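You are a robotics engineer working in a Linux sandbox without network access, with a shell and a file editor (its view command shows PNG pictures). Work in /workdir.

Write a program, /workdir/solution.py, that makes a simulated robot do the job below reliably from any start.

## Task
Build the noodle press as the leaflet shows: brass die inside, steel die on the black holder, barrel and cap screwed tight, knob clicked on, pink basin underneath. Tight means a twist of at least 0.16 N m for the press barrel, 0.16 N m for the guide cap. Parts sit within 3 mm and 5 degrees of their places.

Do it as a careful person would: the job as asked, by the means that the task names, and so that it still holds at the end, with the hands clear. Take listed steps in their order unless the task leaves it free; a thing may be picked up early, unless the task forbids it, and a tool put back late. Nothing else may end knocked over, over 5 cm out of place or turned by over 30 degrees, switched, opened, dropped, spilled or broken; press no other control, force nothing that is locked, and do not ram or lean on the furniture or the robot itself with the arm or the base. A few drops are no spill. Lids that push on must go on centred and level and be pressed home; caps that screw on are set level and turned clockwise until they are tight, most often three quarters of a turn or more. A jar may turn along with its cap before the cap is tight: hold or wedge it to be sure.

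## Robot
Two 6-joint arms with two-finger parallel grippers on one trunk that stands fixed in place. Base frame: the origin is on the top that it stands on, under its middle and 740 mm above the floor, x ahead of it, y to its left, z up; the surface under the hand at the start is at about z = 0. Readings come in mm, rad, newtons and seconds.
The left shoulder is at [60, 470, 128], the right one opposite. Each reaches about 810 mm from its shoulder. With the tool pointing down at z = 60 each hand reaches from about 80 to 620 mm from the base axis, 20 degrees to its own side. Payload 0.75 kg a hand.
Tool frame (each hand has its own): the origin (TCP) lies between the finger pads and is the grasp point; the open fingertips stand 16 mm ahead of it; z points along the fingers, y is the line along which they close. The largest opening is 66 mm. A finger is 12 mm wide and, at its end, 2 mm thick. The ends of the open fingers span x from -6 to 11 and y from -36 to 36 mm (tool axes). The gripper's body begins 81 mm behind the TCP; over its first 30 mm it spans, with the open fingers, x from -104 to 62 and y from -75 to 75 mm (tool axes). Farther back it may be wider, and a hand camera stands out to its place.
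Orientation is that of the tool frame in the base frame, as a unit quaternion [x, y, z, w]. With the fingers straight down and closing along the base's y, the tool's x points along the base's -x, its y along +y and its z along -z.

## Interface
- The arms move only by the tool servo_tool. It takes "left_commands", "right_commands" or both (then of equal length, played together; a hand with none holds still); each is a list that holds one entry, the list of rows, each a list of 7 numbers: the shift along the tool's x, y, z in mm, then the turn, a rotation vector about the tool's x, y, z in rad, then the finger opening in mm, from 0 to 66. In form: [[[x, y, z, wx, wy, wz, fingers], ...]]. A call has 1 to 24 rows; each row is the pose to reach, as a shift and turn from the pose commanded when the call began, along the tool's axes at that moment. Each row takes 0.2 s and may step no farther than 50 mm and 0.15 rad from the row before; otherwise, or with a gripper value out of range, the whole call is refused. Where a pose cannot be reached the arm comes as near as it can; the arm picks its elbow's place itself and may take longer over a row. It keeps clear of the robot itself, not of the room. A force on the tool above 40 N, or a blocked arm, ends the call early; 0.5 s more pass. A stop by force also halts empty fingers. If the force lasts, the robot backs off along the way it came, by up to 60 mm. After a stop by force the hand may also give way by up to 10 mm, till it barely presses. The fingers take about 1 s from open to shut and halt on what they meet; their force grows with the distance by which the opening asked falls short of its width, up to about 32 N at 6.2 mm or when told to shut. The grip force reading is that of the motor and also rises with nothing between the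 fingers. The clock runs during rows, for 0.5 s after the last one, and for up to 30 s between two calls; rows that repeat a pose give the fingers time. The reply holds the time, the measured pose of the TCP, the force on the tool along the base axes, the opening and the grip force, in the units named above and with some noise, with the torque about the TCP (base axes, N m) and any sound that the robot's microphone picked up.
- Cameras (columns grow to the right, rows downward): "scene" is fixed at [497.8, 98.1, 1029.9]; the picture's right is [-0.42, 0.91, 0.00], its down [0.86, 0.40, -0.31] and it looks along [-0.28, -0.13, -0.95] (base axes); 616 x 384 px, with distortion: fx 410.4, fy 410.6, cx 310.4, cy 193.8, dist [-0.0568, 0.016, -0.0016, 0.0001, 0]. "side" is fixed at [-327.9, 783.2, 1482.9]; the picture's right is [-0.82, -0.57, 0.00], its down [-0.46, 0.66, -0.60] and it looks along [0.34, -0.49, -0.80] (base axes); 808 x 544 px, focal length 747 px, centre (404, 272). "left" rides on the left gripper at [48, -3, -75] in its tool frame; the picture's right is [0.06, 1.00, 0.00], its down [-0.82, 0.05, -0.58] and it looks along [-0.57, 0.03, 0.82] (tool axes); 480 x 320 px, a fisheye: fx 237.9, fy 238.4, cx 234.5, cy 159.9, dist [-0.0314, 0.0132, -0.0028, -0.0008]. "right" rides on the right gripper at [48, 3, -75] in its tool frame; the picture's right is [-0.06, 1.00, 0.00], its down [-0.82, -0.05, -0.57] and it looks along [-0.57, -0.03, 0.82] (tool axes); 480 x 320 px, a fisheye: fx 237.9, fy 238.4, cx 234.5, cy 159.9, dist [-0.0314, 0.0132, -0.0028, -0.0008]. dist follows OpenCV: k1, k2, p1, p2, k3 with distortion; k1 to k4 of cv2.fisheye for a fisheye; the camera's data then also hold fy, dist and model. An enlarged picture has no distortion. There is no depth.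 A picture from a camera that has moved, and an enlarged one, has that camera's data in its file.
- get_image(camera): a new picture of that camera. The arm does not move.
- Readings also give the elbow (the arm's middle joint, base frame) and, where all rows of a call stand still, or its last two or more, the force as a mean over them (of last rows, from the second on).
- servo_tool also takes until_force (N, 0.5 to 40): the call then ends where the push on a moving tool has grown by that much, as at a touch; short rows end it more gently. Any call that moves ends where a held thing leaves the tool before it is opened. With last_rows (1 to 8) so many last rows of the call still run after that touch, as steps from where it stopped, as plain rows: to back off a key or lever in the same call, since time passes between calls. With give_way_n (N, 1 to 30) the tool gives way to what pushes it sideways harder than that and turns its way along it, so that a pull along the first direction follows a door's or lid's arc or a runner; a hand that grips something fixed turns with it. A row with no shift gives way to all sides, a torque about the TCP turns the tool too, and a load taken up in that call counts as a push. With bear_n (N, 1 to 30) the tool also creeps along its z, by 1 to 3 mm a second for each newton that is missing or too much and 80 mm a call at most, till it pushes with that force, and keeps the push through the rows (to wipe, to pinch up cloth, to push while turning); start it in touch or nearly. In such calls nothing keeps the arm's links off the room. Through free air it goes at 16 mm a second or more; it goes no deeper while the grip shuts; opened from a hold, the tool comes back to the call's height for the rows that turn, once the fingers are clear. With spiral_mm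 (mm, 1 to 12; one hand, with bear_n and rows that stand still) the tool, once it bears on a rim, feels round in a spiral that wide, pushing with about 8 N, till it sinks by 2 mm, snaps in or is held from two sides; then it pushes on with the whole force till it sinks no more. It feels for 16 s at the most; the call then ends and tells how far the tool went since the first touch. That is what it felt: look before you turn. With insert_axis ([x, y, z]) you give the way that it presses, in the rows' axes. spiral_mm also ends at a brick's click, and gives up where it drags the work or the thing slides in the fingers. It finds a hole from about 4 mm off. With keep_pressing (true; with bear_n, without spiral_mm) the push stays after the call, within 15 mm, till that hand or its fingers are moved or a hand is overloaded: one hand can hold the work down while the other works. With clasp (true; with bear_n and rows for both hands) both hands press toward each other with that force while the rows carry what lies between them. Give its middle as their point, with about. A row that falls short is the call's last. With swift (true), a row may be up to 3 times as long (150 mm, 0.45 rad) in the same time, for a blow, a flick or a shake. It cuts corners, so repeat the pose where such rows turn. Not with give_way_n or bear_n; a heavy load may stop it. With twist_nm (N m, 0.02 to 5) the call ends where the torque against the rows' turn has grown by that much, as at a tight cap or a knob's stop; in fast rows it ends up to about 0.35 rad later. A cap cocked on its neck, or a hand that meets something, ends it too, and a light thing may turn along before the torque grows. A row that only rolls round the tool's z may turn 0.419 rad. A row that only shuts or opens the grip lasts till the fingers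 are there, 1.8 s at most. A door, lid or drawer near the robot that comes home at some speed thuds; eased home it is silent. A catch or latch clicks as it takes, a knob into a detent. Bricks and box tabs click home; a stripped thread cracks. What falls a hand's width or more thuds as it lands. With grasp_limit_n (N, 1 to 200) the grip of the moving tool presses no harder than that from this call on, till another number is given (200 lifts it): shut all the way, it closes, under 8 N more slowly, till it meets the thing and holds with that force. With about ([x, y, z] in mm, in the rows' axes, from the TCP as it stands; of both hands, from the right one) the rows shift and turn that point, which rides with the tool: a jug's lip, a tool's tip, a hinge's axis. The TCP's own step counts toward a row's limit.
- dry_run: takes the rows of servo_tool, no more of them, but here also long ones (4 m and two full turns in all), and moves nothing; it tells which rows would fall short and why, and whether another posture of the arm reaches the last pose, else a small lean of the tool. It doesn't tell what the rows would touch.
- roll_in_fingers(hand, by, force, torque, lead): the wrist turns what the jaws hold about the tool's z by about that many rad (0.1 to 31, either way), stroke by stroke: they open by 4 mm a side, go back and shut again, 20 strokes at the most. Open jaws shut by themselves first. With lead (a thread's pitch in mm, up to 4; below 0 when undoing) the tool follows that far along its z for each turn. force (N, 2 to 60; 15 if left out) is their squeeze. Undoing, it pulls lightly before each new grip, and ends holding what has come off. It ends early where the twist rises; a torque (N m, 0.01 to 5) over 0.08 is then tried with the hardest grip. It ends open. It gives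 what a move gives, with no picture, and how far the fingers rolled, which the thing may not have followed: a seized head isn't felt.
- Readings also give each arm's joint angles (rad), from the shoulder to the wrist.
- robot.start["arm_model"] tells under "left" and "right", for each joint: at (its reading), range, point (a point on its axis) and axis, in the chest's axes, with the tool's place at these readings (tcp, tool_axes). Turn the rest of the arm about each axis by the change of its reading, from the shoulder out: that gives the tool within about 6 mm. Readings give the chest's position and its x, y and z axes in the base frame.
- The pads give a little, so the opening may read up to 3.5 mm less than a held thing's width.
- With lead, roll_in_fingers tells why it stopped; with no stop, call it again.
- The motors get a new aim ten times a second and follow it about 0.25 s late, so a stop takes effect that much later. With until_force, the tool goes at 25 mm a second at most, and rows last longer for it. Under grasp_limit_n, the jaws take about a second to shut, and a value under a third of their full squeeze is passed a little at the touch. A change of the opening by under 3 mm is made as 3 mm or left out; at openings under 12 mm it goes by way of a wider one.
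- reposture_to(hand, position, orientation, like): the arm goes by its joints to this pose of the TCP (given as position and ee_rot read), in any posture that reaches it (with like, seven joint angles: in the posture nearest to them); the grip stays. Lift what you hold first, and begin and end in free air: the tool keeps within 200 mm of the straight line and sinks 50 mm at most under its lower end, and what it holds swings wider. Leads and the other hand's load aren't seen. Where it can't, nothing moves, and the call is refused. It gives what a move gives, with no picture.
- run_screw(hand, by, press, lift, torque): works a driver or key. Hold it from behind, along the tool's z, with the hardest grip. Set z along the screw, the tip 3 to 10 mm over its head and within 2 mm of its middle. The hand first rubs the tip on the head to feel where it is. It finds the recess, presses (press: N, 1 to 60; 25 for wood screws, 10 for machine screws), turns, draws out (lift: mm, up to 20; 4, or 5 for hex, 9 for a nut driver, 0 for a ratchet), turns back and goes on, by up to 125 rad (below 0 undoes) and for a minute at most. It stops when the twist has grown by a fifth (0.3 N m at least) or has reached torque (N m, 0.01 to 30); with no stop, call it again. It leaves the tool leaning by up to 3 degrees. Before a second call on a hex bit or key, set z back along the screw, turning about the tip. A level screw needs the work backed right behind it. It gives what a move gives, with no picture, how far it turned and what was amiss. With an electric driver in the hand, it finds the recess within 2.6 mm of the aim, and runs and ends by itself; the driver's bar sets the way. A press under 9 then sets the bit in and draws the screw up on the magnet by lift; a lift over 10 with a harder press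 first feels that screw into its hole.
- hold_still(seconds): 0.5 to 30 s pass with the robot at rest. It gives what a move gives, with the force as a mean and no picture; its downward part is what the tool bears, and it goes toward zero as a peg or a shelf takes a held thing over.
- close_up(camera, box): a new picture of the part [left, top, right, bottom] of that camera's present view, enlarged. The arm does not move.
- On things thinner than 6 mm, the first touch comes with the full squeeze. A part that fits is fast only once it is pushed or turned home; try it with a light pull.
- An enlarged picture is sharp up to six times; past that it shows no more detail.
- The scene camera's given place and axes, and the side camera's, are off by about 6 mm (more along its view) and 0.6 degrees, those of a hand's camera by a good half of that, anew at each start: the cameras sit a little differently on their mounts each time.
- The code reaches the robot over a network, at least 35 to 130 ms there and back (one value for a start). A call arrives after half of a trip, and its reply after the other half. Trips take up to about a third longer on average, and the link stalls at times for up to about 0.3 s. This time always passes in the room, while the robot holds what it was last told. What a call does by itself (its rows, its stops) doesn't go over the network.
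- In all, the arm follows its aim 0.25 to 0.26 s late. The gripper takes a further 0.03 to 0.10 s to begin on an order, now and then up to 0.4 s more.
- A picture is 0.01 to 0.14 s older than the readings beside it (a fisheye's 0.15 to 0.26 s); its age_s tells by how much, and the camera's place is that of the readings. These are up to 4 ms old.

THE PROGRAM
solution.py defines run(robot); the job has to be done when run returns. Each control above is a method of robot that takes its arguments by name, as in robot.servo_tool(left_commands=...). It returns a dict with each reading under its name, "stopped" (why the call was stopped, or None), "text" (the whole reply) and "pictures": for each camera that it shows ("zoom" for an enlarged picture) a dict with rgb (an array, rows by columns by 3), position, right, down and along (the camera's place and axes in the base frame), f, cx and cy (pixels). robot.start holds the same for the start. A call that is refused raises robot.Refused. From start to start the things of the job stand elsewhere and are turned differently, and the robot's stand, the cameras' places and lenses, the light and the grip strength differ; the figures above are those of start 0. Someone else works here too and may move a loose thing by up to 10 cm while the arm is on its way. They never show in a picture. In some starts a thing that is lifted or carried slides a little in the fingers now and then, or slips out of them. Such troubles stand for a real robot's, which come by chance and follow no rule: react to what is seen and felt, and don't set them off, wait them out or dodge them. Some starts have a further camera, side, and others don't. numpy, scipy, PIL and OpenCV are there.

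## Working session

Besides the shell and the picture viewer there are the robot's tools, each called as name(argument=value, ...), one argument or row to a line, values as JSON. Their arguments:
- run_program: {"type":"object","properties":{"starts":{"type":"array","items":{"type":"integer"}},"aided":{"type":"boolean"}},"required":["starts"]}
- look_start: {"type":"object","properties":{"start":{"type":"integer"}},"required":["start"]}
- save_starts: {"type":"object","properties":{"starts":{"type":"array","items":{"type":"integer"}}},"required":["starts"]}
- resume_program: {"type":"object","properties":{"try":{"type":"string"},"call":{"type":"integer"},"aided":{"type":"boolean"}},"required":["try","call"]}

Start 0 reads:
t: 0.0
left_position: [333.1, 118.3, 248.3]
left_ee_rot: [0.003, 1.0, 0.009, -0.007]
left_wrist_force: [0.8, -0.5, -0.7]
left_moment: [0.02, 0.06, 0.03]
left_gripper_width: 65.9
left_finger_force: 0.0
left_joint angles: [0.911, 0.335, 0.0, 1.045, 0.0, 1.782, 0.906]
left_elbow: [155.0, 347.2, 391.9]
right_position: [316.9, -155.3, 249.1]
right_ee_rot: [-0.003, 1.0, -0.008, -0.007]
right_wrist_force: [-1.1, -0.4, 0.1]
right_moment: [-0.03, 0.0, 0.02]
right_gripper_width: 65.9
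right_finger_force: 0.1
right_joint angles: [0.885, 0.182, 0.0, 1.267, 0.002, 1.714, 0.878]
right_elbow: [130.8, -383.2, 411.9]
chest position: [0.1, -0.2, 128.0]
chest axes: [[1.0, 0.0, 0.0], [0.0, 1.0, 0.0], [0.0, 0.0, 1.0]]
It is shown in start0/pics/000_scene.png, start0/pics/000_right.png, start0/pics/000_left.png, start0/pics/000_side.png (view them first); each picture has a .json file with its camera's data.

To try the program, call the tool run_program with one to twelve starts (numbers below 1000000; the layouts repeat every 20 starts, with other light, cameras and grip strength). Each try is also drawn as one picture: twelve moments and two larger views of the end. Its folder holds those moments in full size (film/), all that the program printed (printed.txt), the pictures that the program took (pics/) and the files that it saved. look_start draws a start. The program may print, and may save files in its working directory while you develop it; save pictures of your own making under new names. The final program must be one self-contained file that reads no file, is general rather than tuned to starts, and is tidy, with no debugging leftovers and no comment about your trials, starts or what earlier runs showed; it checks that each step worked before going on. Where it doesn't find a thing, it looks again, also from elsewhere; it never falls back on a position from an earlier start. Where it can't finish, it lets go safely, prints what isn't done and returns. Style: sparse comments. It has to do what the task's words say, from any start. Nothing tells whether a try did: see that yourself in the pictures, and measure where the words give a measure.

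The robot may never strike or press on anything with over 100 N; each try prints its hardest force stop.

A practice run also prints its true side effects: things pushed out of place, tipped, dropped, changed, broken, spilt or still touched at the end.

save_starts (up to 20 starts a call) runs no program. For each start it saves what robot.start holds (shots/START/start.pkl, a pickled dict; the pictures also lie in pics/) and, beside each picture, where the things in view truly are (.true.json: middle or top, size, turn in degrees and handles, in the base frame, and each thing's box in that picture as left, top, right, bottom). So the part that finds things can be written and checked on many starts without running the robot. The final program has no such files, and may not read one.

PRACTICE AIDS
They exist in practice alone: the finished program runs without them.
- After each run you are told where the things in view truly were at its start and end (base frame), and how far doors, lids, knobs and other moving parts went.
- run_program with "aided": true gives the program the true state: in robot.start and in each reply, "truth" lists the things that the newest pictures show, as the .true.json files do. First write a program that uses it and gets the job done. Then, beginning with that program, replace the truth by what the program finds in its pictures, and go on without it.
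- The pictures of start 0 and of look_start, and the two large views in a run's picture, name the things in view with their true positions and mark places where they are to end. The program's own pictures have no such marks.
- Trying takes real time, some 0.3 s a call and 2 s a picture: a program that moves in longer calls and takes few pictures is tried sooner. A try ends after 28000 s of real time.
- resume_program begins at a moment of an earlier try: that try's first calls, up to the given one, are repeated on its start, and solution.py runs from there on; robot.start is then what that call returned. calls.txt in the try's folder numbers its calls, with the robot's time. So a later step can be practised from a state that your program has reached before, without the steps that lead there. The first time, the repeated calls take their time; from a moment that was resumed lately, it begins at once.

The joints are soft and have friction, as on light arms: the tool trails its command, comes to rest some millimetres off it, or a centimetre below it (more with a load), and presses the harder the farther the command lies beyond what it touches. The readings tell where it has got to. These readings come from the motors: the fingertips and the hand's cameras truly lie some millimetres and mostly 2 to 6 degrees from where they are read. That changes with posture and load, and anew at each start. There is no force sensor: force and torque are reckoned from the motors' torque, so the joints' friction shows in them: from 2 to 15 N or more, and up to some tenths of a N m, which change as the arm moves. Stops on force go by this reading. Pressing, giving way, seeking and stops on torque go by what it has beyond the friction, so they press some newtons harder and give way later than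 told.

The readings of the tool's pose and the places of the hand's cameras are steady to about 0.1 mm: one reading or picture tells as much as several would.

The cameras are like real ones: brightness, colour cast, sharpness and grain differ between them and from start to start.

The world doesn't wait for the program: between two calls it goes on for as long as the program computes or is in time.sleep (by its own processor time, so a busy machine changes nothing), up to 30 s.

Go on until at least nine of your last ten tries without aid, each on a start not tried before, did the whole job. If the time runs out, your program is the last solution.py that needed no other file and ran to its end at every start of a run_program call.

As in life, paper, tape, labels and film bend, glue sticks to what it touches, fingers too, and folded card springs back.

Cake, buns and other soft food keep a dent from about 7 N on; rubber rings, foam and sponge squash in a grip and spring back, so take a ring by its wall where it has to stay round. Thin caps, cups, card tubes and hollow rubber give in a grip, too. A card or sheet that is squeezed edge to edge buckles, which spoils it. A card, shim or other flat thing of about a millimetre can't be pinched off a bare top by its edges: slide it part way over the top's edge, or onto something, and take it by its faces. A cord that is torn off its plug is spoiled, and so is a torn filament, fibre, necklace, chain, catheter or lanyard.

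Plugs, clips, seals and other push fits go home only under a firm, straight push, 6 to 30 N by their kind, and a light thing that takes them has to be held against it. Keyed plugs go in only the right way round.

```bash
cd /workdir; ls -laR . | head -50; nproc; free -g; python3 -V; pip list 2>/dev/null | head -50
```

```text
.:
total 16
drwxr-xr-x  4 agent agent 4096 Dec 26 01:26 .
drwxr-xr-x 22 root  root  4096 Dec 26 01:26 ..
drwxr-xr-x  2 agent agent 4096 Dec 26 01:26 pics
drwxr-xr-x  3 agent agent 4096 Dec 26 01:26 start0

./pics:
total 8
drwxr-xr-x 2 agent agent 4096 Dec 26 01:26 .
drwxr-xr-x 4 agent agent 4096 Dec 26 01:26 ..

./start0:
total 12
drwxr-xr-x 3 agent agent 4096 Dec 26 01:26 .
drwxr-xr-x 4 agent agent 4096 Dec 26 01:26 ..
drwxr-xr-x 2 agent agent 4096 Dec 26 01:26 pics

./start0/pics:
total 1340
drwxr-xr-x 2 agent agent   4096 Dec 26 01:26 .
drwxr-xr-x 3 agent agent   4096 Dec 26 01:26 ..
-rw-r--r-- 1 agent agent    270 Jan  1  1970 000_left.json
-rw-r--r-- 1 agent agent 201860 Jan  1  1970 000_left.png
-rw-r--r-- 1 agent agent    274 Jan  1  1970 000_right.json
-rw-r--r-- 1 agent agent 212111 Jan  1  1970 000_right.png
-rw-r--r-- 1 agent agent    272 Jan  1  1970 000_scene.json
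-rw-r--r-- 1 agent agent 367542 Jan  1  1970 000_scene.png
-rw-r--r-- 1 agent agent    197 Jan  1  1970 000_side.json
-rw-r--r-- 1 agent agent 560892 Jan  1  1970 000_side.png
2
               total        used        free      shared  buff/cache   available
Mem:               3           0           3           0           0           3
Swap:              0           0           0
Python 3.13.15
```

View /workdir/start0/pics/000_scene.png

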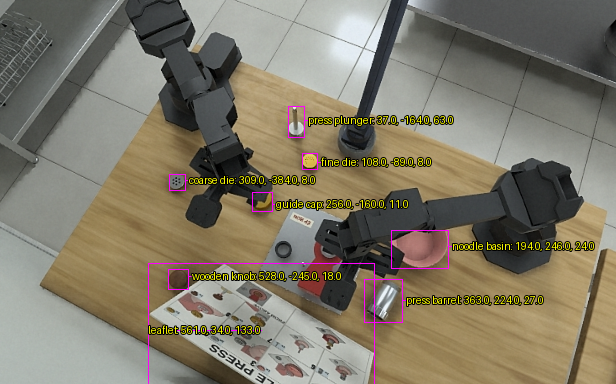

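View /workdir/start0/pics/000_right.png

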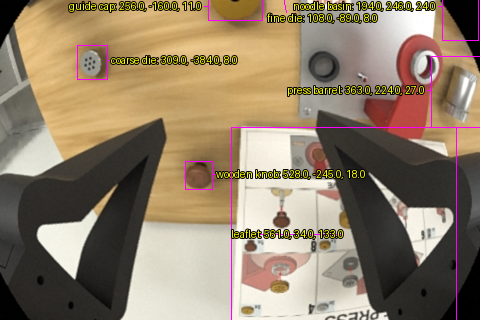

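View /workdir/start0/pics/000_left.png

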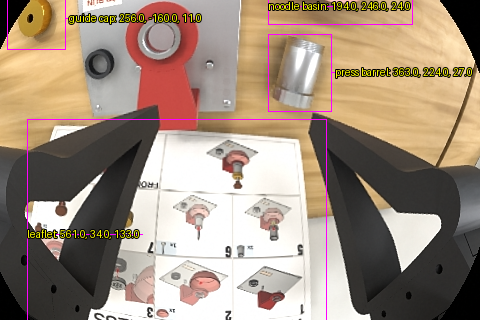

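View /workdir/start0/pics/000_side.png

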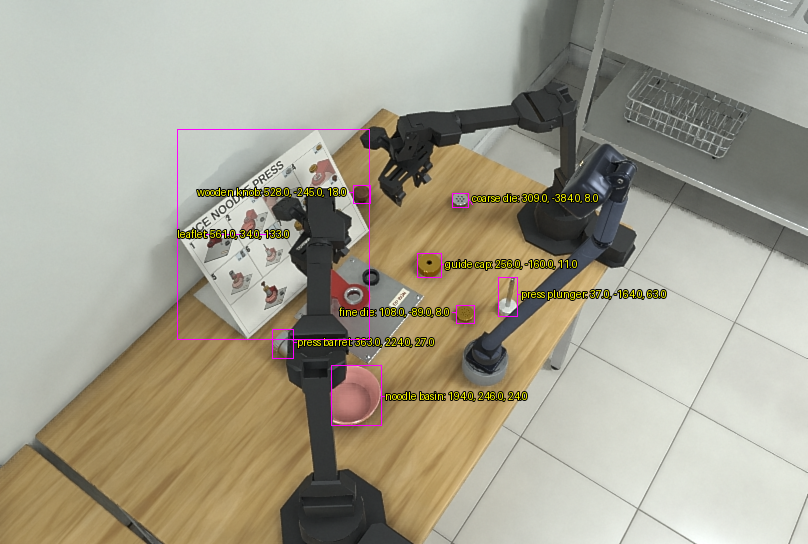

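save_starts(
  starts=[0,1,2,3,4,5,6,7,8,9,10,11,12,13,14,15,16,17,18,19],
)

```text
shots/0: start.pkl, pics/000_scene.true.json, pics/000_right.true.json, pics/000_left.true.json, pics/000_side.true.json
shots/1: start.pkl, pics/000_scene.true.json, pics/000_right.true.json, pics/000_left.true.json, pics/000_side.true.json
shots/2: start.pkl, pics/000_scene.true.json, pics/000_right.true.json, pics/000_left.true.json, pics/000_side.true.json
shots/3: start.pkl, pics/000_scene.true.json, pics/000_right.true.json, pics/000_left.true.json, pics/000_side.true.json
shots/4: start.pkl, pics/000_scene.true.json, pics/000_right.true.json, pics/000_left.true.json, pics/000_side.true.json
shots/5: start.pkl, pics/000_scene.true.json, pics/000_right.true.json, pics/000_left.true.json, pics/000_side.true.json
shots/6: start.pkl, pics/000_scene.true.json, pics/000_right.true.json, pics/000_left.true.json, pics/000_side.true.json
shots/7: start.pkl, pics/000_scene.true.json, pics/000_right.true.json, pics/000_left.true.json, pics/000_side.true.json
shots/8: start.pkl, pics/000_scene.true.json, pics/000_right.true.json, pics/000_left.true.json, pics/000_side.true.json
shots/9: start.pkl, pics/000_scene.true.json, pics/000_right.true.json, pics/000_left.true.json, pics/000_side.true.json
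shots/10: start.pkl, pics/000_scene.true.json, pics/000_right.true.json, pics/000_left.true.json, pics/000_side.true.json
shots/11: start.pkl, pics/000_scene.true.json, pics/000_right.true.json, pics/000_left.true.json, pics/000_side.true.json
shots/12: start.pkl, pics/000_scene.true.json, pics/000_right.true.json, pics/000_left.true.json, pics/000_side.true.json
shots/13: start.pkl, pics/000_scene.true.json, pics/000_right.true.json, pics/000_left.true.json, pics/000_side.true.json
shots/14: start.pkl, pics/000_scene.true.json, pics/000_right.true.json, pics/000_left.true.json, pics/000_side.true.json
shots/15: start.pkl, pics/000_scene.true.json, pics/000_right.true.json, pics/000_left.true.json, pics/000_side.true.json
shots/16: start.pkl, pics/000_scene.true.json, pics/000_right.true.json, pics/000_left.true.json, pics/000_side.true.json
shots/17: start.pkl, pics/000_scene.true.json, pics/000_right.true.json, pics/000_left.true.json, pics/000_side.true.json
shots/18: start.pkl, pics/000_scene.true.json, pics/000_right.true.json, pics/000_left.true.json, pics/000_side.true.json
shots/19: start.pkl, pics/000_scene.true.json, pics/000_right.true.json, pics/000_left.true.json, pics/000_side.true.json
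```

```bash
cd /workdir; cat start0/pics/*.json; python3 -c "
import numpy, scipy, cv2, PIL; print(numpy.__version__, scipy.__version__, cv2.__version__, PIL.__version__)"; python3 -c "import matplotlib" ; python3 -c "import torch"; python3 -c "import sklearn"; which gcc g++ cc
```

```text
{"position": [285.8, 112.9, 323.0], "right": [-0.0539, 0.9983, 0.0189], "down": [0.825, 0.0339, 0.564], "along": [0.5624, 0.046, -0.8256], "f": 237.9, "cx": 234.5, "cy": 159.9, "fy": 238.4, "dist": [-0.0314, 0.0132, -0.0028, -0.0008], "model": "fisheye", "age_s": 0.232}{"position": [269.6, -152.0, 324.3], "right": [0.0543, 0.9984, -0.0158], "down": [0.8256, -0.036, 0.5632], "along": [0.5617, -0.0437, -0.8262], "f": 237.9, "cx": 234.5, "cy": 159.9, "fy": 238.4, "dist": [-0.0314, 0.0132, -0.0028, -0.0008], "model": "fisheye", "age_s": 0.16}{"position": [497.8, 98.1, 1029.9], "right": [-0.4218, 0.9067, 0.0], "down": [0.8611, 0.4006, -0.3129], "along": [-0.2837, -0.132, -0.9498], "f": 410.4, "cx": 310.4, "cy": 193.8, "fy": 410.6, "dist": [-0.0568, 0.016, -0.0016, 0.0001, 0], "model": "radial", "age_s": 0.073}{"position": [-327.9, 783.2, 1482.9], "right": [-0.8201, -0.5723, 0.0], "down": [-0.4596, 0.6586, -0.5958], "along": [0.341, -0.4886, -0.8031], "f": 747.3, "cx": 404.0, "cy": 272.0, "age_s": 0.073}2.3.5 1.16.1 4.12.0 12.3.0Traceback (most recent call last):
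  File "<string>", line 1, in <module>
    import matplotlib
ModuleNotFoundError: No module named 'matplotlib'
Traceback (most recent call last):
  File "<string>", line 1, in <module>
    import torch
ModuleNotFoundError: No module named 'torch'
Traceback (most recent call last):
  File "<string>", line 1, in <module>
    import sklearn
ModuleNotFoundError: No module named 'sklearn'
which: no gcc in (/usr/local/sbin:/usr/local/bin:/usr/sbin:/usr/bin:/sbin:/bin)
which: no g++ in (/usr/local/sbin:/usr/local/bin:/usr/sbin:/usr/bin:/sbin:/bin)
which: no cc in (/usr/local/sbin:/usr/local/bin:/usr/sbin:/usr/bin:/sbin:/bin)
```

```bash
cd /workdir; ls -R shots/0; cat shots/0/pics/000_scene.true.json; echo; cat shots/0/pics/000_left.true.json; python3 -c "
import pickle
d=pickle.load(open('shots/0/start.pkl','rb'))
for k,v in d.items():
    if k=='pictures':
        for c,p in v.items(): print(c,{a:(b if a!='rgb' else b.shape) for a,b in p.items()})
    else: print(k,repr(v))
"
```

```text
shots/0:
pics
start.pkl

shots/0/pics:
000_left.json
000_left.png
000_left.true.json
000_right.json
000_right.png
000_right.true.json
000_scene.json
000_scene.png
000_scene.true.json
000_side.json
000_side.png
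000_side.true.json
{"time_s": 0.0, "things": [{"name": "noodle basin", "centre": [194.0, 246.0, 24.0], "size": [140.0, 136.0, 47.0], "yaw": -32.0, "tilt": 0, "foot_top_z": [0.0, 47.0], "box": [391, 230, 448, 268]}, {"name": "fine die", "centre": [108.0, -89.0, 8.0], "size": [42.0, 42.0, 15.0], "yaw": -36.0, "tilt": 0, "foot_top_z": [0.0, 15.0], "box": [302, 153, 317, 169]}, {"name": "coarse die", "centre": [309.0, -384.0, 8.0], "size": [42.0, 42.0, 15.0], "yaw": 93.0, "tilt": 0, "foot_top_z": [0.0, 15.0], "box": [169, 174, 185, 190]}, {"name": "press plunger", "centre": [37.0, -164.0, 63.0], "size": [42.0, 42.0, 125.0], "yaw": 88.0, "tilt": 0, "foot_top_z": [0.0, 125.0], "box": [288, 106, 304, 137]}, {"name": "press barrel", "centre": [363.0, 224.0, 27.0], "size": [56.0, 56.0, 85.0], "yaw": 172.0, "tilt": 93, "foot_top_z": [-4.0, 57.0], "box": [364, 279, 402, 322]}, {"name": "guide cap", "centre": [256.0, -160.0, 11.0], "size": [57.0, 57.0, 21.0], "yaw": 75.0, "tilt": 0, "foot_top_z": [0.0, 21.0], "box": [252, 192, 272, 211]}, {"name": "wooden knob", "centre": [528.0, -245.0, 18.0], "size": [46.0, 46.0, 36.0], "yaw": 95.0, "tilt": 0, "foot_top_z": [0.0, 36.0], "box": [168, 269, 188, 289]}, {"name": "leaflet", "centre": [561.0, 34.0, 133.0], "size": [420.0, 193.0, 265.0], "yaw": -95.0, "tilt": 0, "foot_top_z": [0.0, 265.0], "box": [148, 263, 374, 393]}]}
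{"time_s": 0.0, "things": [{"name": "noodle basin", "centre": [194.0, 246.0, 24.0], "size": [140.0, 136.0, 47.0], "yaw": -32.0, "tilt": 0, "foot_top_z": [0.0, 47.0], "box": [268, -102, 412, 24]}, {"name": "fine die", "centre": [108.0, -89.0, 8.0], "size": [42.0, 42.0, 15.0], "yaw": -36.0, "tilt": 0, "foot_top_z": [0.0, 15.0]}, {"name": "coarse die", "centre": [309.0, -384.0, 8.0], "size": [42.0, 42.0, 15.0], "yaw": 93.0, "tilt": 0, "foot_top_z": [0.0, 15.0]}, {"name": "press plunger", "centre": [37.0, -164.0, 63.0], "size": [42.0, 42.0, 125.0], "yaw": 88.0, "tilt": 0, "foot_top_z": [0.0, 125.0]}, {"name": "press barrel", "centre": [363.0, 224.0, 27.0], "size": [56.0, 56.0, 85.0], "yaw": 172.0, "tilt": 93, "foot_top_z": [-4.0, 57.0], "box": [268, 34, 331, 111]}, {"name": "guide cap", "centre": [256.0, -160.0, 11.0], "size": [57.0, 57.0, 21.0], "yaw": 75.0, "tilt": 0, "foot_top_z": [0.0, 21.0], "box": [7, -18, 65, 49]}, {"name": "wooden knob", "centre": [528.0, -245.0, 18.0], "size": [46.0, 46.0, 36.0], "yaw": 95.0, "tilt": 0, "foot_top_z": [0.0, 36.0]}, {"name": "leaflet", "centre": [561.0, 34.0, 133.0], "size": [420.0, 193.0, 265.0], "yaw": -95.0, "tilt": 0, "foot_top_z": [0.0, 265.0], "box": [27, 119, 326, 345]}]}stopped None
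text 't: 0.0\nleft_position: [333.1, 118.3, 248.3]\nleft_ee_rot: [0.003, 1.0, 0.009, -0.007]\nleft_wrist_force: [0.8, -0.5, -0.7]\nleft_moment: [0.02, 0.06, 0.03]\nleft_gripper_width: 65.9\nleft_finger_force: 0.0\nleft_joint angles: [0.911, 0.335, 0.0, 1.045, 0.0, 1.782, 0.906]\nleft_elbow: [155.0, 347.2, 391.9]\nright_position: [316.9, -155.3, 249.1]\nright_ee_rot: [-0.003, 1.0, -0.008, -0.007]\nright_wrist_force: [-1.1, -0.4, 0.1]\nright_moment: [-0.03, 0.0, 0.02]\nright_gripper_width: 65.9\nright_finger_force: 0.1\nright_joint angles: [0.885, 0.182, 0.0, 1.267, 0.002, 1.714, 0.878]\nright_elbow: [130.8, -383.2, 411.9]\nchest position: [0.1, -0.2, 128.0]\nchest axes: [[1.0, 0.0, 0.0], [0.0, 1.0, 0.0], [0.0, 0.0, 1.0]]'
t 0.0
left_position [333.1, 118.3, 248.3]
left_ee_rot [0.003, 1.0, 0.009, -0.007]
left_wrist_force [0.8, -0.5, -0.7]
left_moment [0.02, 0.06, 0.03]
left_gripper_width 65.9
left_finger_force 0.0
left_joint angles [0.911, 0.335, 0.0, 1.045, 0.0, 1.782, 0.906]
left_elbow [155.0, 347.2, 391.9]
right_position [316.9, -155.3, 249.1]
right_ee_rot [-0.003, 1.0, -0.008, -0.007]
right_wrist_force [-1.1, -0.4, 0.1]
right_moment [-0.03, 0.0, 0.02]
right_gripper_width 65.9
right_finger_force 0.1
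right_joint angles [0.885, 0.182, 0.0, 1.267, 0.002, 1.714, 0.878]
right_elbow [130.8, -383.2, 411.9]
chest position [0.1, -0.2, 128.0]
chest axes [[1.0, 0.0, 0.0], [0.0, 1.0, 0.0], [0.0, 0.0, 1.0]]
scene {'position': array([ 497.8,   98.1, 1029.9]), 'right': array([-0.4218,  0.9067,  0.    ]), 'down': array([ 0.8611,  0.4006, -0.3129]), 'along': array([-0.2837, -0.132 , -0.9498]), 'f': 410.4, 'cx': 310.4, 'cy': 193.8, 'fy': 410.6, 'dist': array([-0.0568,  0.016 , -0.0016,  0.0001,  0.    ]), 'model': 'radial', 'age_s': 0.073, 'rgb': (384, 616, 3)}
right {'position': array([ 269.6, -152. ,  324.3]), 'right': array([ 0.0543,  0.9984, -0.0158]), 'down': array([ 0.8256, -0.036 ,  0.5632]), 'along': array([ 0.5617, -0.0437, -0.8262]), 'f': 237.9, 'cx': 234.5, 'cy': 159.9, 'fy': 238.4, 'dist': array([-0.0314,  0.0132, -0.0028, -0.0008]), 'model': 'fisheye', 'age_s': 0.16, 'rgb': (320, 480, 3)}
left {'position': array([285.8, 112.9, 323. ]), 'right': array([-0.0539,  0.9983,  0.0189]), 'down': array([0.825 , 0.0339, 0.564 ]), 'along': array([ 0.5624,  0.046 , -0.8256]), 'f': 237.9, 'cx': 234.5, 'cy': 159.9, 'fy': 238.4, 'dist': array([-0.0314,  0.0132, -0.0028, -0.0008]), 'model': 'fisheye', 'age_s': 0.232, 'rgb': (320, 480, 3)}
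side {'position': array([-327.9,  783.2, 1482.9]), 'right': array([-0.8201, -0.5723,  0.    ]), 'down': array([-0.4596,  0.6586, -0.5958]), 'along': array([ 0.341 , -0.4886, -0.8031]), 'f': 747.3, 'cx': 404.0, 'cy': 272.0, 'age_s': 0.073, 'rgb': (544, 808, 3)}
arm_model {'left': {'at': [0.91071, 0.3358, 0.0, 1.04615, 0.00052, 1.78233, 0.90513], 'range': [[-3.05433, 3.05433], [-1.81514, 1.22173], [0.0, 0.0], [0.03491, 3.10669], [-3.05433, 3.05433], [-1.8326, 2.19911], [-3.05433, 3.05433]], 'point': [[60.0, 470.0, -48.0], [60.0, 470.0, 0.0], [60.0, 470.0, 0.0], [155.1, 347.5, 263.6], [275.5, 192.3, 301.2], [335.8, 114.7, 320.0], [334.3, 116.5, 215.2]], 'axis': [[0.0, 0.0, -1.0], [0.79, 0.6131, 0.0], [0.0, 0.0, 0.0], [0.79, 0.6131, 0.0], [-0.6022, 0.7759, -0.1877], [0.79, 0.6131, -0.0004], [0.0143, -0.0177, 0.9997]], 'slides': [False, False, False, False, False, False, False], 'tcp': [333.0, 118.2, 120.3], 'tool_axes': [[-0.9999, 0.0048, 0.0136], [0.0051, 0.9998, 0.0176], [-0.0135, 0.0177, -0.9998]]}, 'right': {'at': [0.88541, 0.18134, 0.0, 1.26763, 0.00192, 1.71444, 0.8786], 'range': [[-3.05433, 3.05433], [-1.81514, 1.22173], [0.0, 0.0], [0.03491, 3.10669], [-3.05433, 3.05433], [-1.8326, 2.19911], [-3.05433, 3.05433]], 'point': [[60.0, -470.0, -48.0], [60.0, -470.0, 0.0], [60.0, -470.0, 0.0], [131.3, -382.8, 284.4], [257.0, -229.1, 308.7], [319.8, -152.2, 320.8], [318.2, -153.9, 216.1]], 'axis': [[0.0, 0.0, 1.0], [-0.7742, 0.633, 0.0], [0.0, 0.0, 0.0], [-0.7742, 0.633, 0.0], [0.6283, 0.7684, 0.1215], [-0.7743, 0.6328, 0.002], [-0.0153, -0.0156, -0.9998]], 'slides': [False, False, False, False, False, False, False], 'tcp': [316.8, -155.4, 121.1], 'tool_axes': [[-0.9999, -0.0061, 0.0146], [-0.0063, 0.9999, -0.0156], [-0.0146, -0.0156, -0.9998]]}}
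```

look_start(
  start=1,
)

```text
t: 0.0
left_position: [301.4, 351.2, 322.1]
left_ee_rot: [0.0, 1.0, 0.004, -0.007]
left_wrist_force: [-0.5, 0.6, 0.5]
left_moment: [0.01, 0.03, 0.0]
left_gripper_width: 65.9
left_finger_force: 0.0
left_joint angles: [0.457, -0.243, 0.0, 1.515, -0.002, 1.885, 0.456]
left_elbow: [47.1, 476.1, 434.1]
right_position: [300.4, -469.9, 324.8]
right_ee_rot: [-0.003, 1.0, -0.001, -0.008]
right_wrist_force: [-0.1, 0.4, 0.0]
right_moment: [-0.02, 0.0, -0.02]
right_gripper_width: 65.9
right_finger_force: 0.2
right_joint angles: [0.002, -0.332, 0.0, 1.587, -0.002, 1.902, -0.005]
right_elbow: [19.2, -470.1, 430.9]
chest position: [0.1, -0.1, 128.0]
chest axes: [[1.0, 0.0, 0.0], [0.0, 1.0, 0.0], [0.0, 0.0, 1.0]]
pictures: runs/002_start1/pics/000_scene.png, runs/002_start1/pics/000_right.png, runs/002_start1/pics/000_left.png, runs/002_start1/pics/000_side.png
```

```bash
cd /workdir; mkdir -p v; python3 -c "
import pickle, numpy as np, cv2, json
ims=[]
for s in range(20):
    d=pickle.load(open(f'shots/{s}/start.pkl','rb'))
    print(s, list(d['pictures'].keys()) if 'pictures' in d else [k for k in d if isinstance(d[k],dict)], d['left_position'], d['right_position'], d['chest position'])
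    p=d['pictures']['scene'] if 'pictures' in d else d['scene']
    print('   ',p['position'],p['along'],p['f'],p['rgb'].shape)
    im=p['rgb'][:,:,::-1].copy()
    cv2.putText(im,str(s),(5,25),0,1,(0,0,255),2)
    ims.append(cv2.resize(im,(616,384)))
for k in range(0,20,6):
    a=ims[k:k+6]
    while len(a)<6:a.append(a[0]*0)
    cv2.imwrite(f'v/scenes{k}.png',np.vstack([np.hstack(a[i:i+2]) for i in (0,2,4)]))
"
```

```text
0 ['scene', 'right', 'left', 'side'] [333.1, 118.3, 248.3] [316.9, -155.3, 249.1] [0.1, -0.2, 128.0]
    [ 497.8   98.1 1029.9] [-0.2837 -0.132  -0.9498] 410.4 (384, 616, 3)
1 ['scene', 'right', 'left', 'side'] [301.4, 351.2, 322.1] [300.4, -469.9, 324.8] [0.1, -0.1, 128.0]
    [ -96.   153.2 1096.9] [ 0.2886 -0.0881 -0.9534] 307.0 (384, 616, 3)
2 ['scene', 'right', 'left', 'side'] [341.1, 92.7, 248.5] [329.1, -125.2, 248.2] [-0.1, -0.0, 128.1]
    [ -80.8   88.6 1056.8] [ 0.1783 -0.1267 -0.9758] 386.3 (384, 616, 3)
3 ['scene', 'right', 'left', 'side'] [308.5, 174.1, 285.5] [328.4, -128.3, 248.9] [0.0, -0.1, 128.0]
    [-182.7  -51.9 1423.9] [ 0.335   0.0308 -0.9417] 487.8 (384, 616, 3)
4 ['scene', 'right', 'left', 'side'] [325.4, 137.3, 248.6] [338.6, -96.2, 247.8] [-0.1, -0.1, 128.0]
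    [  13.5    1.8 1101.9] [ 0.1145  0.0334 -0.9929] 416.9 (384, 616, 3)
5 ['scene', 'right', 'left', 'side'] [304.5, 180.1, 250.0] [339.4, -94.8, 248.5] [0.2, 0.1, 127.9]
    [-297.1  -97.7 1085.2] [ 0.3622  0.1184 -0.9245] 487.8 (384, 616, 3)
6 ['scene', 'right', 'left', 'side'] [343.8, 77.9, 247.9] [305.2, -179.2, 273.4] [0.1, -0.1, 128.1]
    [ 434.9  169.1 1038.7] [-0.1814 -0.1947 -0.9639] 420.6 (384, 616, 3)
7 ['scene', 'right', 'left', 'side'] [273.6, 93.1, 272.9] [382.0, -167.7, 248.5] [0.1, 0.1, 128.0]
    [ -79.2  -97.6 1043.6] [ 0.2312  0.081  -0.9695] 476.2 (384, 616, 3)
8 ['scene', 'right', 'left', 'side'] [345.9, 69.9, 247.8] [301.7, -183.8, 283.1] [0.0, -0.1, 127.9]
    [ 400.4    4.3 1421.8] [-0.0409 -0.0339 -0.9986] 487.8 (384, 616, 3)
9 ['scene', 'right', 'left', 'side'] [337.1, 105.7, 248.4] [302.0, -184.2, 250.0] [-0.0, -0.2, 128.0]
    [-325.6  114.9 1403.5] [ 0.3651 -0.1211 -0.9231] 487.8 (384, 616, 3)
10 ['scene', 'right', 'left', 'side'] [321.3, 147.3, 249.2] [317.4, -153.9, 248.9] [-0.0, -0.1, 128.2]
    [-217.7   89.1 1041.1] [ 0.3205 -0.1081 -0.9411] 447.1 (384, 616, 3)
11 ['scene', 'right', 'left', 'side'] [268.3, 110.0, 293.4] [309.4, -169.9, 285.4] [0.1, 0.1, 128.1]
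    [-186.5    2.6 1364.6] [ 0.2726 -0.0303 -0.9616] 487.8 (384, 616, 3)
12 ['scene', 'right', 'left', 'side'] [346.7, 66.4, 247.7] [298.4, -189.1, 276.7] [-0.1, 0.1, 128.0]
    [-144.4  -13.1 1013.5] [ 0.3216 -0.0798 -0.9435] 419.7 (384, 616, 3)
13 ['scene', 'right', 'left', 'side'] [260.3, 126.3, 292.5] [347.2, -57.3, 247.7] [-0.0, -0.1, 127.9]
    [ 130.1  108.6 1079.2] [ 0.0642 -0.0456 -0.9969] 359.6 (384, 616, 3)
14 ['scene', 'right', 'left', 'side'] [340.9, 90.9, 247.7] [325.4, -136.6, 273.8] [0.1, -0.1, 128.0]
    [ 200.6  169.  1432. ] [ 0.0122 -0.1477 -0.989 ] 463.2 (384, 616, 3)
15 ['scene', 'right', 'left', 'side'] [326.3, 136.4, 249.0] [311.6, -165.0, 249.5] [0.0, 0.1, 127.8]
    [ -74.2  222.  1393.2] [ 0.2276 -0.196  -0.9538] 472.1 (384, 616, 3)
16 ['scene', 'right', 'left', 'side'] [328.7, 128.9, 247.9] [322.4, -143.1, 249.0] [-0.1, -0.1, 128.0]
    [-103.8  109.1 1049.3] [ 0.2606 -0.0945 -0.9608] 487.8 (384, 616, 3)
17 ['scene', 'right', 'left', 'side'] [266.4, 113.2, 297.0] [319.0, -149.6, 249.2] [0.0, -0.0, 127.9]
    [-105.4   65.6 1004.1] [ 0.2654 -0.0902 -0.9599] 366.8 (384, 616, 3)
18 ['scene', 'right', 'left', 'side'] [307.7, 283.9, 297.5] [341.4, -85.0, 247.4] [0.1, 0.0, 128.2]
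    [ -90.1  294.7 1015.6] [ 0.1661 -0.2435 -0.9556] 394.0 (384, 616, 3)
19 ['scene', 'right', 'left', 'side'] [330.1, 126.6, 248.2] [289.1, -203.9, 277.6] [0.1, 0.1, 128.0]
    [ 182.2 -405.7 1040.6] [ 0.0903  0.3878 -0.9173] 357.1 (384, 616, 3)
```

View /workdir/v/scenes0.png

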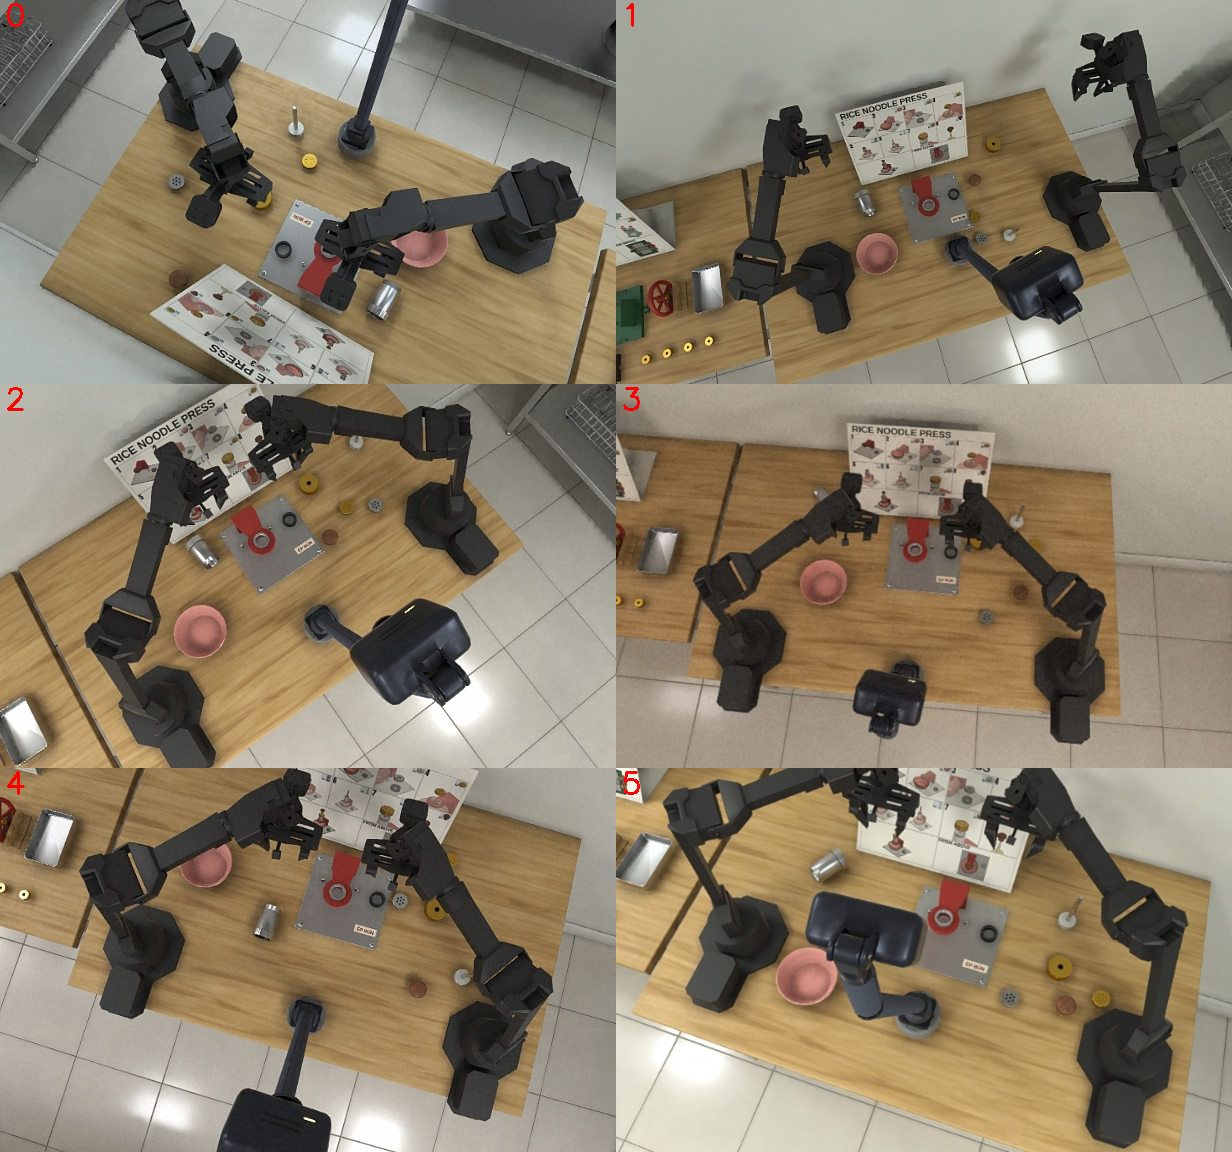

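View /workdir/v/scenes6.png

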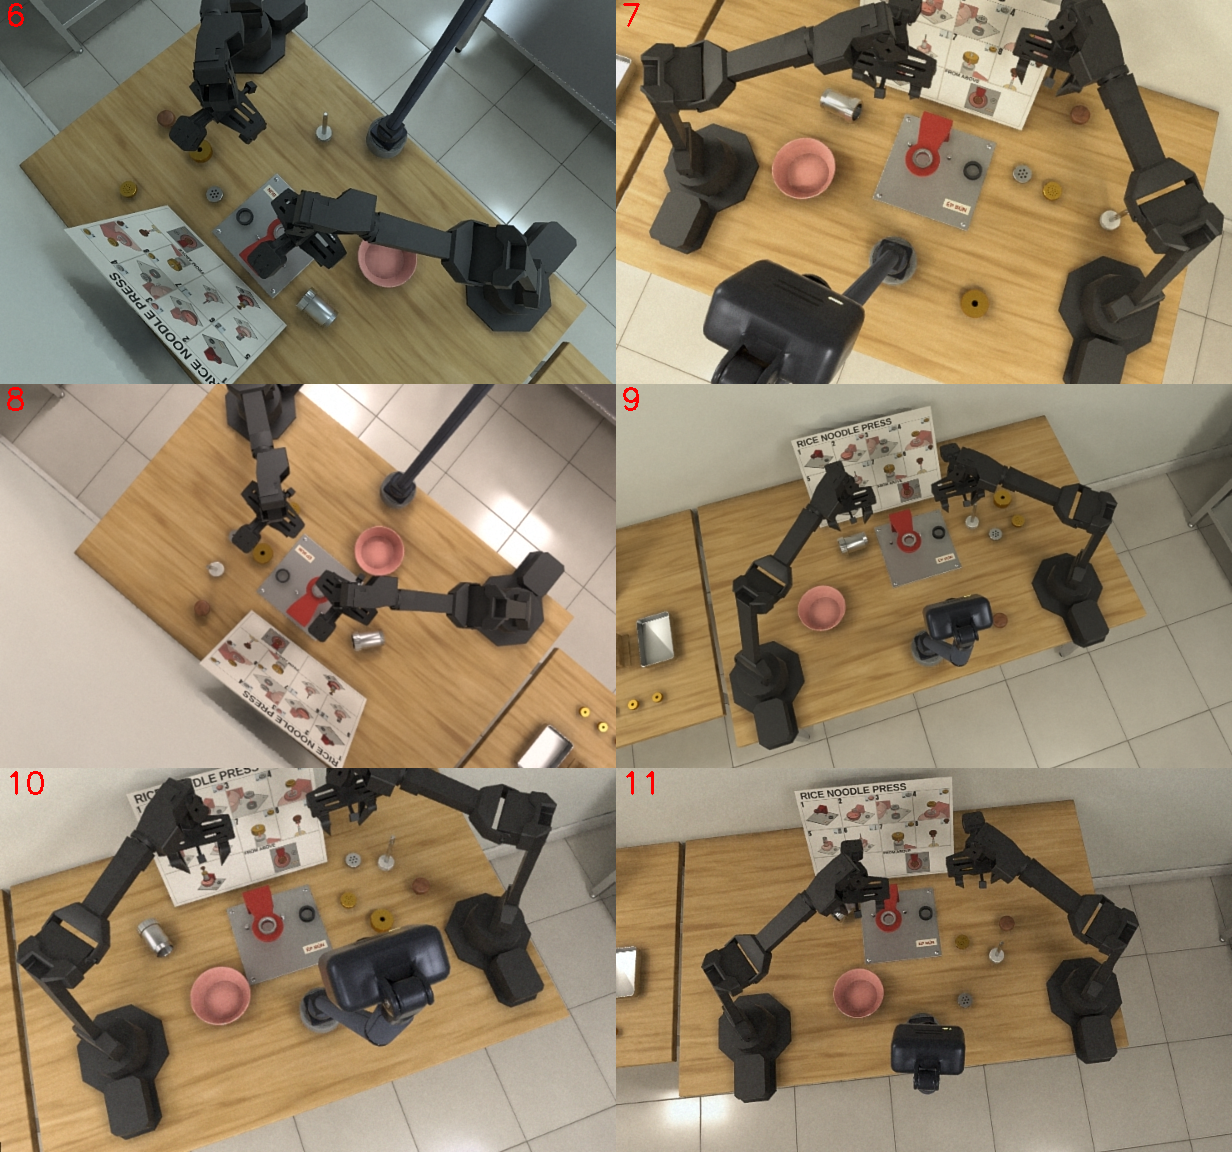

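View /workdir/v/scenes12.png

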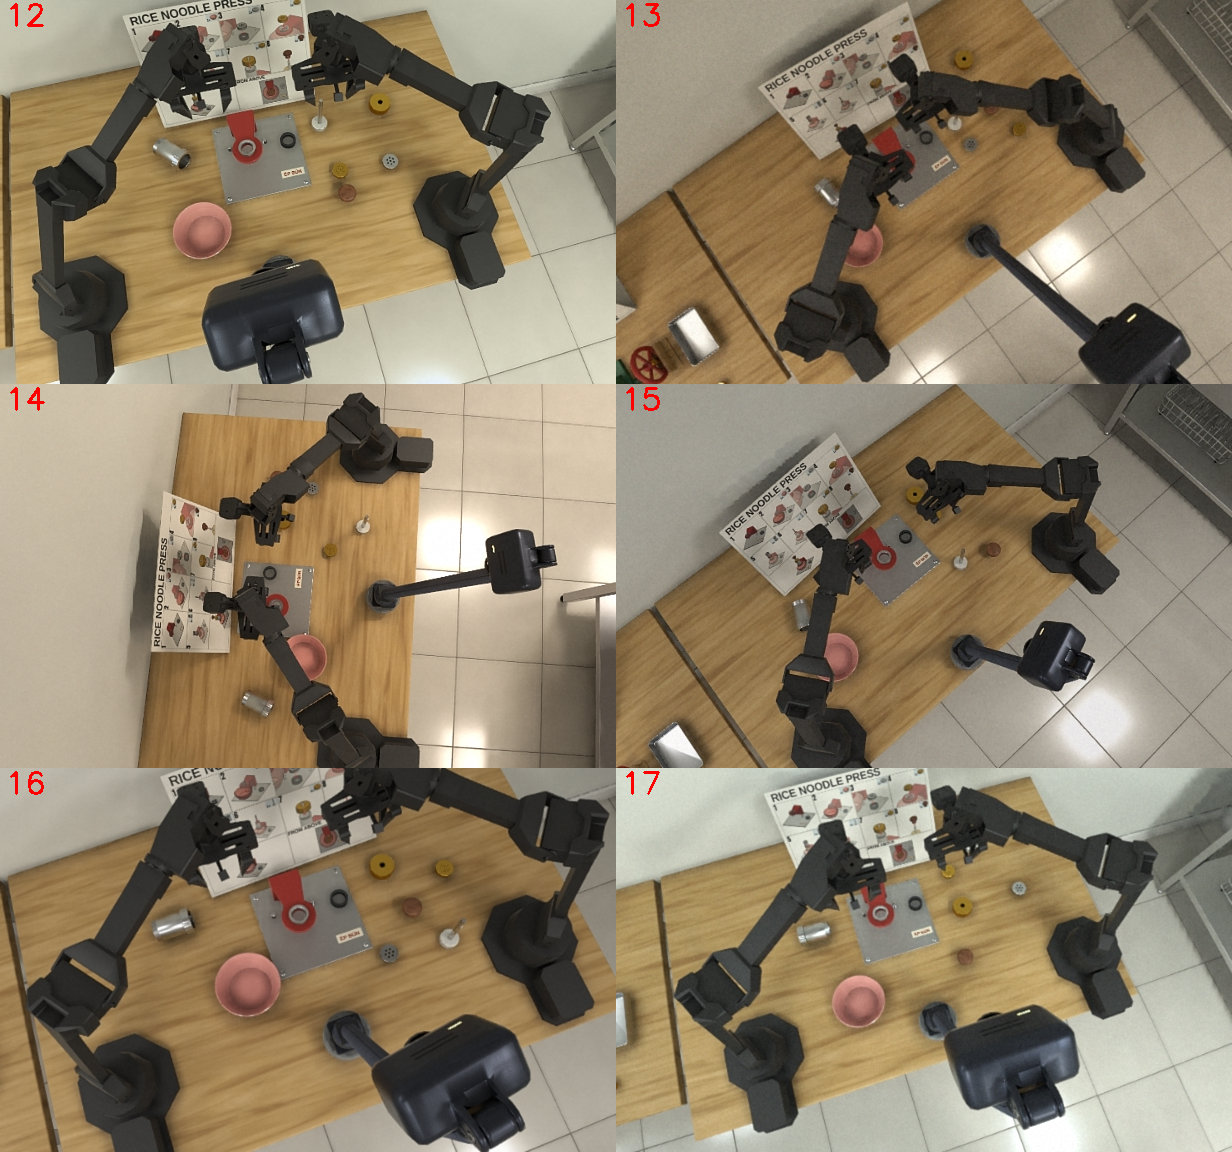

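```bash
cd /workdir; python3 -c "
import json,glob
for s in range(20):
    T={}
    for f in glob.glob(f'shots/{s}/pics/*.true.json'):
        for t in json.load(open(f))['things']: T[t['name']]=t
    print(s, ' | '.join(f\"{k.split()[-1] if 'die' not in k else k.split()[0]} {int(T[k]['centre'][0])},{int(T[k]['centre'][1])}\"+(f\" y{int(T[k]['yaw'])} t{T[k]['tilt']}\" if k in('press barrel','leaflet') else '') for k in sorted(T)))
    if s in (0,1,2,3): print('    ',{k:(T[k]['size'],T[k]['tilt']) for k in T})
"; ls runs/002_start1 runs/002_start1/pics
```

```text
0 coarse 309,-384 | fine 108,-89 | cap 256,-160 | leaflet 561,34 y-95 t0 | basin 194,246 | barrel 363,224 y172 t93 | plunger 37,-164 | knob 528,-245
     {'noodle basin': ([140.0, 136.0, 47.0], 0), 'fine die': ([42.0, 42.0, 15.0], 0), 'coarse die': ([42.0, 42.0, 15.0], 0), 'press plunger': ([42.0, 42.0, 125.0], 0), 'press barrel': ([56.0, 56.0, 85.0], 93), 'guide cap': ([57.0, 57.0, 21.0], 0), 'wooden knob': ([46.0, 46.0, 36.0], 0), 'leaflet': ([420.0, 193.0, 265.0], 0)}
1 coarse 17,-91 | fine 98,-94 | cap 349,-258 | leaflet 431,60 y-90 t0 | basin 68,272 | barrel 255,270 y-169 t93 | plunger 0,-189 | knob 227,-138
     {'noodle basin': ([140.0, 136.0, 47.0], 0), 'fine die': ([42.0, 42.0, 15.0], 0), 'coarse die': ([42.0, 42.0, 15.0], 0), 'press plunger': ([42.0, 42.0, 125.0], 0), 'press barrel': ([56.0, 56.0, 85.0], 93), 'guide cap': ([57.0, 57.0, 21.0], 0), 'wooden knob': ([46.0, 46.0, 36.0], 0), 'leaflet': ([420.0, 193.0, 265.0], 0)}
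2 coarse 195,-329 | fine 237,-256 | cap 361,-208 | leaflet 531,10 y-90 t0 | basin 166,277 | barrel 355,160 y-172 t93 | plunger 395,-408 | knob 186,-160
     {'noodle basin': ([140.0, 136.0, 47.0], 0), 'fine die': ([42.0, 42.0, 15.0], 0), 'coarse die': ([42.0, 42.0, 15.0], 0), 'press plunger': ([42.0, 42.0, 125.0], 0), 'press barrel': ([56.0, 56.0, 85.0], 93), 'guide cap': ([57.0, 57.0, 21.0], 0), 'wooden knob': ([46.0, 46.0, 36.0], 0), 'leaflet': ([420.0, 193.0, 265.0], 0)}
3 coarse 202,-220 | fine 447,-363 | cap 451,-181 | leaflet 613,20 y-89 t0 | basin 257,274 | barrel 532,310 y44 t93 | plunger 529,-301 | knob 286,-318
     {'noodle basin': ([140.0, 136.0, 47.0], 0), 'fine die': ([42.0, 42.0, 15.0], 0), 'coarse die': ([42.0, 42.0, 15.0], 0), 'press plunger': ([42.0, 42.0, 125.0], 0), 'press barrel': ([56.0, 56.0, 85.0], 93), 'guide cap': ([57.0, 57.0, 21.0], 0), 'wooden knob': ([46.0, 46.0, 36.0], 0), 'leaflet': ([420.0, 193.0, 265.0], 0)}
4 coarse 365,-159 | fine 516,-264 | cap 368,-259 | leaflet 573,-4 y-93 t0 | basin 314,367 | barrel 205,166 y-1 t93 | plunger 212,-371 | knob 146,-261
5 coarse 107,-188 | fine 173,-392 | cap 217,-282 | leaflet 479,91 y-90 t0 | basin 1,266 | barrel 300,342 y145 t93 | plunger 350,-274 | knob 126,-314
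6 coarse 419,-193 | fine 570,-356 | cap 370,-308 | leaflet 610,-42 y-87 t0 | basin 226,213 | barrel 424,185 y96 t93 | plunger 105,-122 | knob 379,-432
7 coarse 281,-207 | fine 266,-282 | cap -27,-192 | leaflet 483,33 y-91 t0 | basin 124,254 | barrel 297,237 y83 t93 | plunger 244,-424 | knob 458,-292
8 coarse 402,-275 | fine 236,-198 | cap 389,-184 | leaflet 625,109 y-88 t0 | basin 174,69 | barrel 387,205 y139 t93 | plunger 511,-259 | knob 620,-215
9 coarse 290,-319 | fine 314,-407 | cap 406,-388 | leaflet 584,1 y-90 t0 | basin 205,264 | barrel 390,123 y-86 t93 | plunger 356,-263 | knob 14,-226
10 coarse 362,-215 | fine 254,-162 | cap 173,-222 | leaflet 481,60 y-90 t0 | basin 103,213 | barrel 302,331 y-160 t93 | plunger 329,-297 | knob 227,-350
11 coarse 77,-129 | fine 251,-144 | cap 492,-213 | leaflet 578,59 y-91 t0 | basin 125,164 | barrel 396,190 y-49 t93 | plunger 199,-238 | knob 287,-279
12 coarse 229,-345 | fine 236,-210 | cap 402,-370 | leaflet 565,8 y-91 t0 | basin 153,157 | barrel 378,204 y43 t93 | plunger 383,-193 | knob 166,-208
13 coarse 255,-146 | fine 206,-297 | cap 485,-289 | leaflet 568,41 y-94 t0 | basin 207,296 | barrel 377,286 y-173 t93 | plunger 336,-145 | knob 310,-262
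14 coarse 242,-331 | fine 169,-135 | cap 327,-220 | leaflet 561,1 y-87 t0 | basin 227,203 | barrel 350,347 y-22 t93 | plunger 73,-218 | knob 355,-352
15 coarse 440,-311 | fine 399,-220 | cap 493,-215 | leaflet 613,111 y-84 t0 | basin 239,304 | barrel 401,301 y-20 t93 | plunger 224,-173 | knob 186,-275
16 coarse 140,-156 | fine 289,-358 | cap 343,-222 | leaflet 513,-29 y-88 t0 | basin 172,161 | barrel 365,278 y88 t93 | plunger 126,-297 | knob 219,-243
17 coarse 304,-361 | fine 424,-176 | cap 299,-177 | leaflet 581,42 y-91 t0 | basin 113,184 | barrel 346,255 y-91 t93 | plunger 488,-277 | knob 146,-130
18 coarse 27,-122 | fine 114,-103 | cap 228,-371 | leaflet 432,110 y-90 t0 | basin 44,263 | barrel 256,228 y105 t93 | plunger 275,-178 | knob 50,-252
19 coarse 290,-287 | fine 415,-243 | cap 304,-191 | leaflet 561,-5 y-89 t0 | basin 222,179 | barrel 465,286 y-76 t93 | plunger 511,-353 | knob 346,-391
runs/002_start1:
pics

runs/002_start1/pics:
000_left.json
000_left.png
000_right.json
000_right.png
000_scene.json
000_scene.png
000_side.json
000_side.png
```

```bash
cd /workdir; cat > solution.py <<'EOF'
import numpy as np, time, os
from PIL import Image
def run(robot):
    print(dir(robot)); print(os.getcwd())
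    r = robot.close_up(camera="scene", box=[215,75,360,190])
    print(r["text"]); print({k:v for k,v in r["pictures"]["zoom"].items() if k!="rgb"}, r["pictures"]["zoom"]["rgb"].shape)
    r = robot.close_up(camera="scene", box=[275,165,365,245])
    r = robot.close_up(camera="side", box=[180,130,420,370])
    r = robot.get_image(camera="left")
    print(r["text"], list(r.keys()))
    r = robot.hold_still(seconds=1)
    print(r["text"], list(r.keys()))
    r = robot.servo_tool(left_commands=[[[0,-20,0,0,0,0,66]]])
    print(r["text"], list(r.keys()), list(r["pictures"].keys()))
    r = robot.dry_run(left_commands=[[[0,-900,0,0,0,0,66]]])
    print(r["text"], list(r.keys()))
EOF
```

```text
(no output)
```

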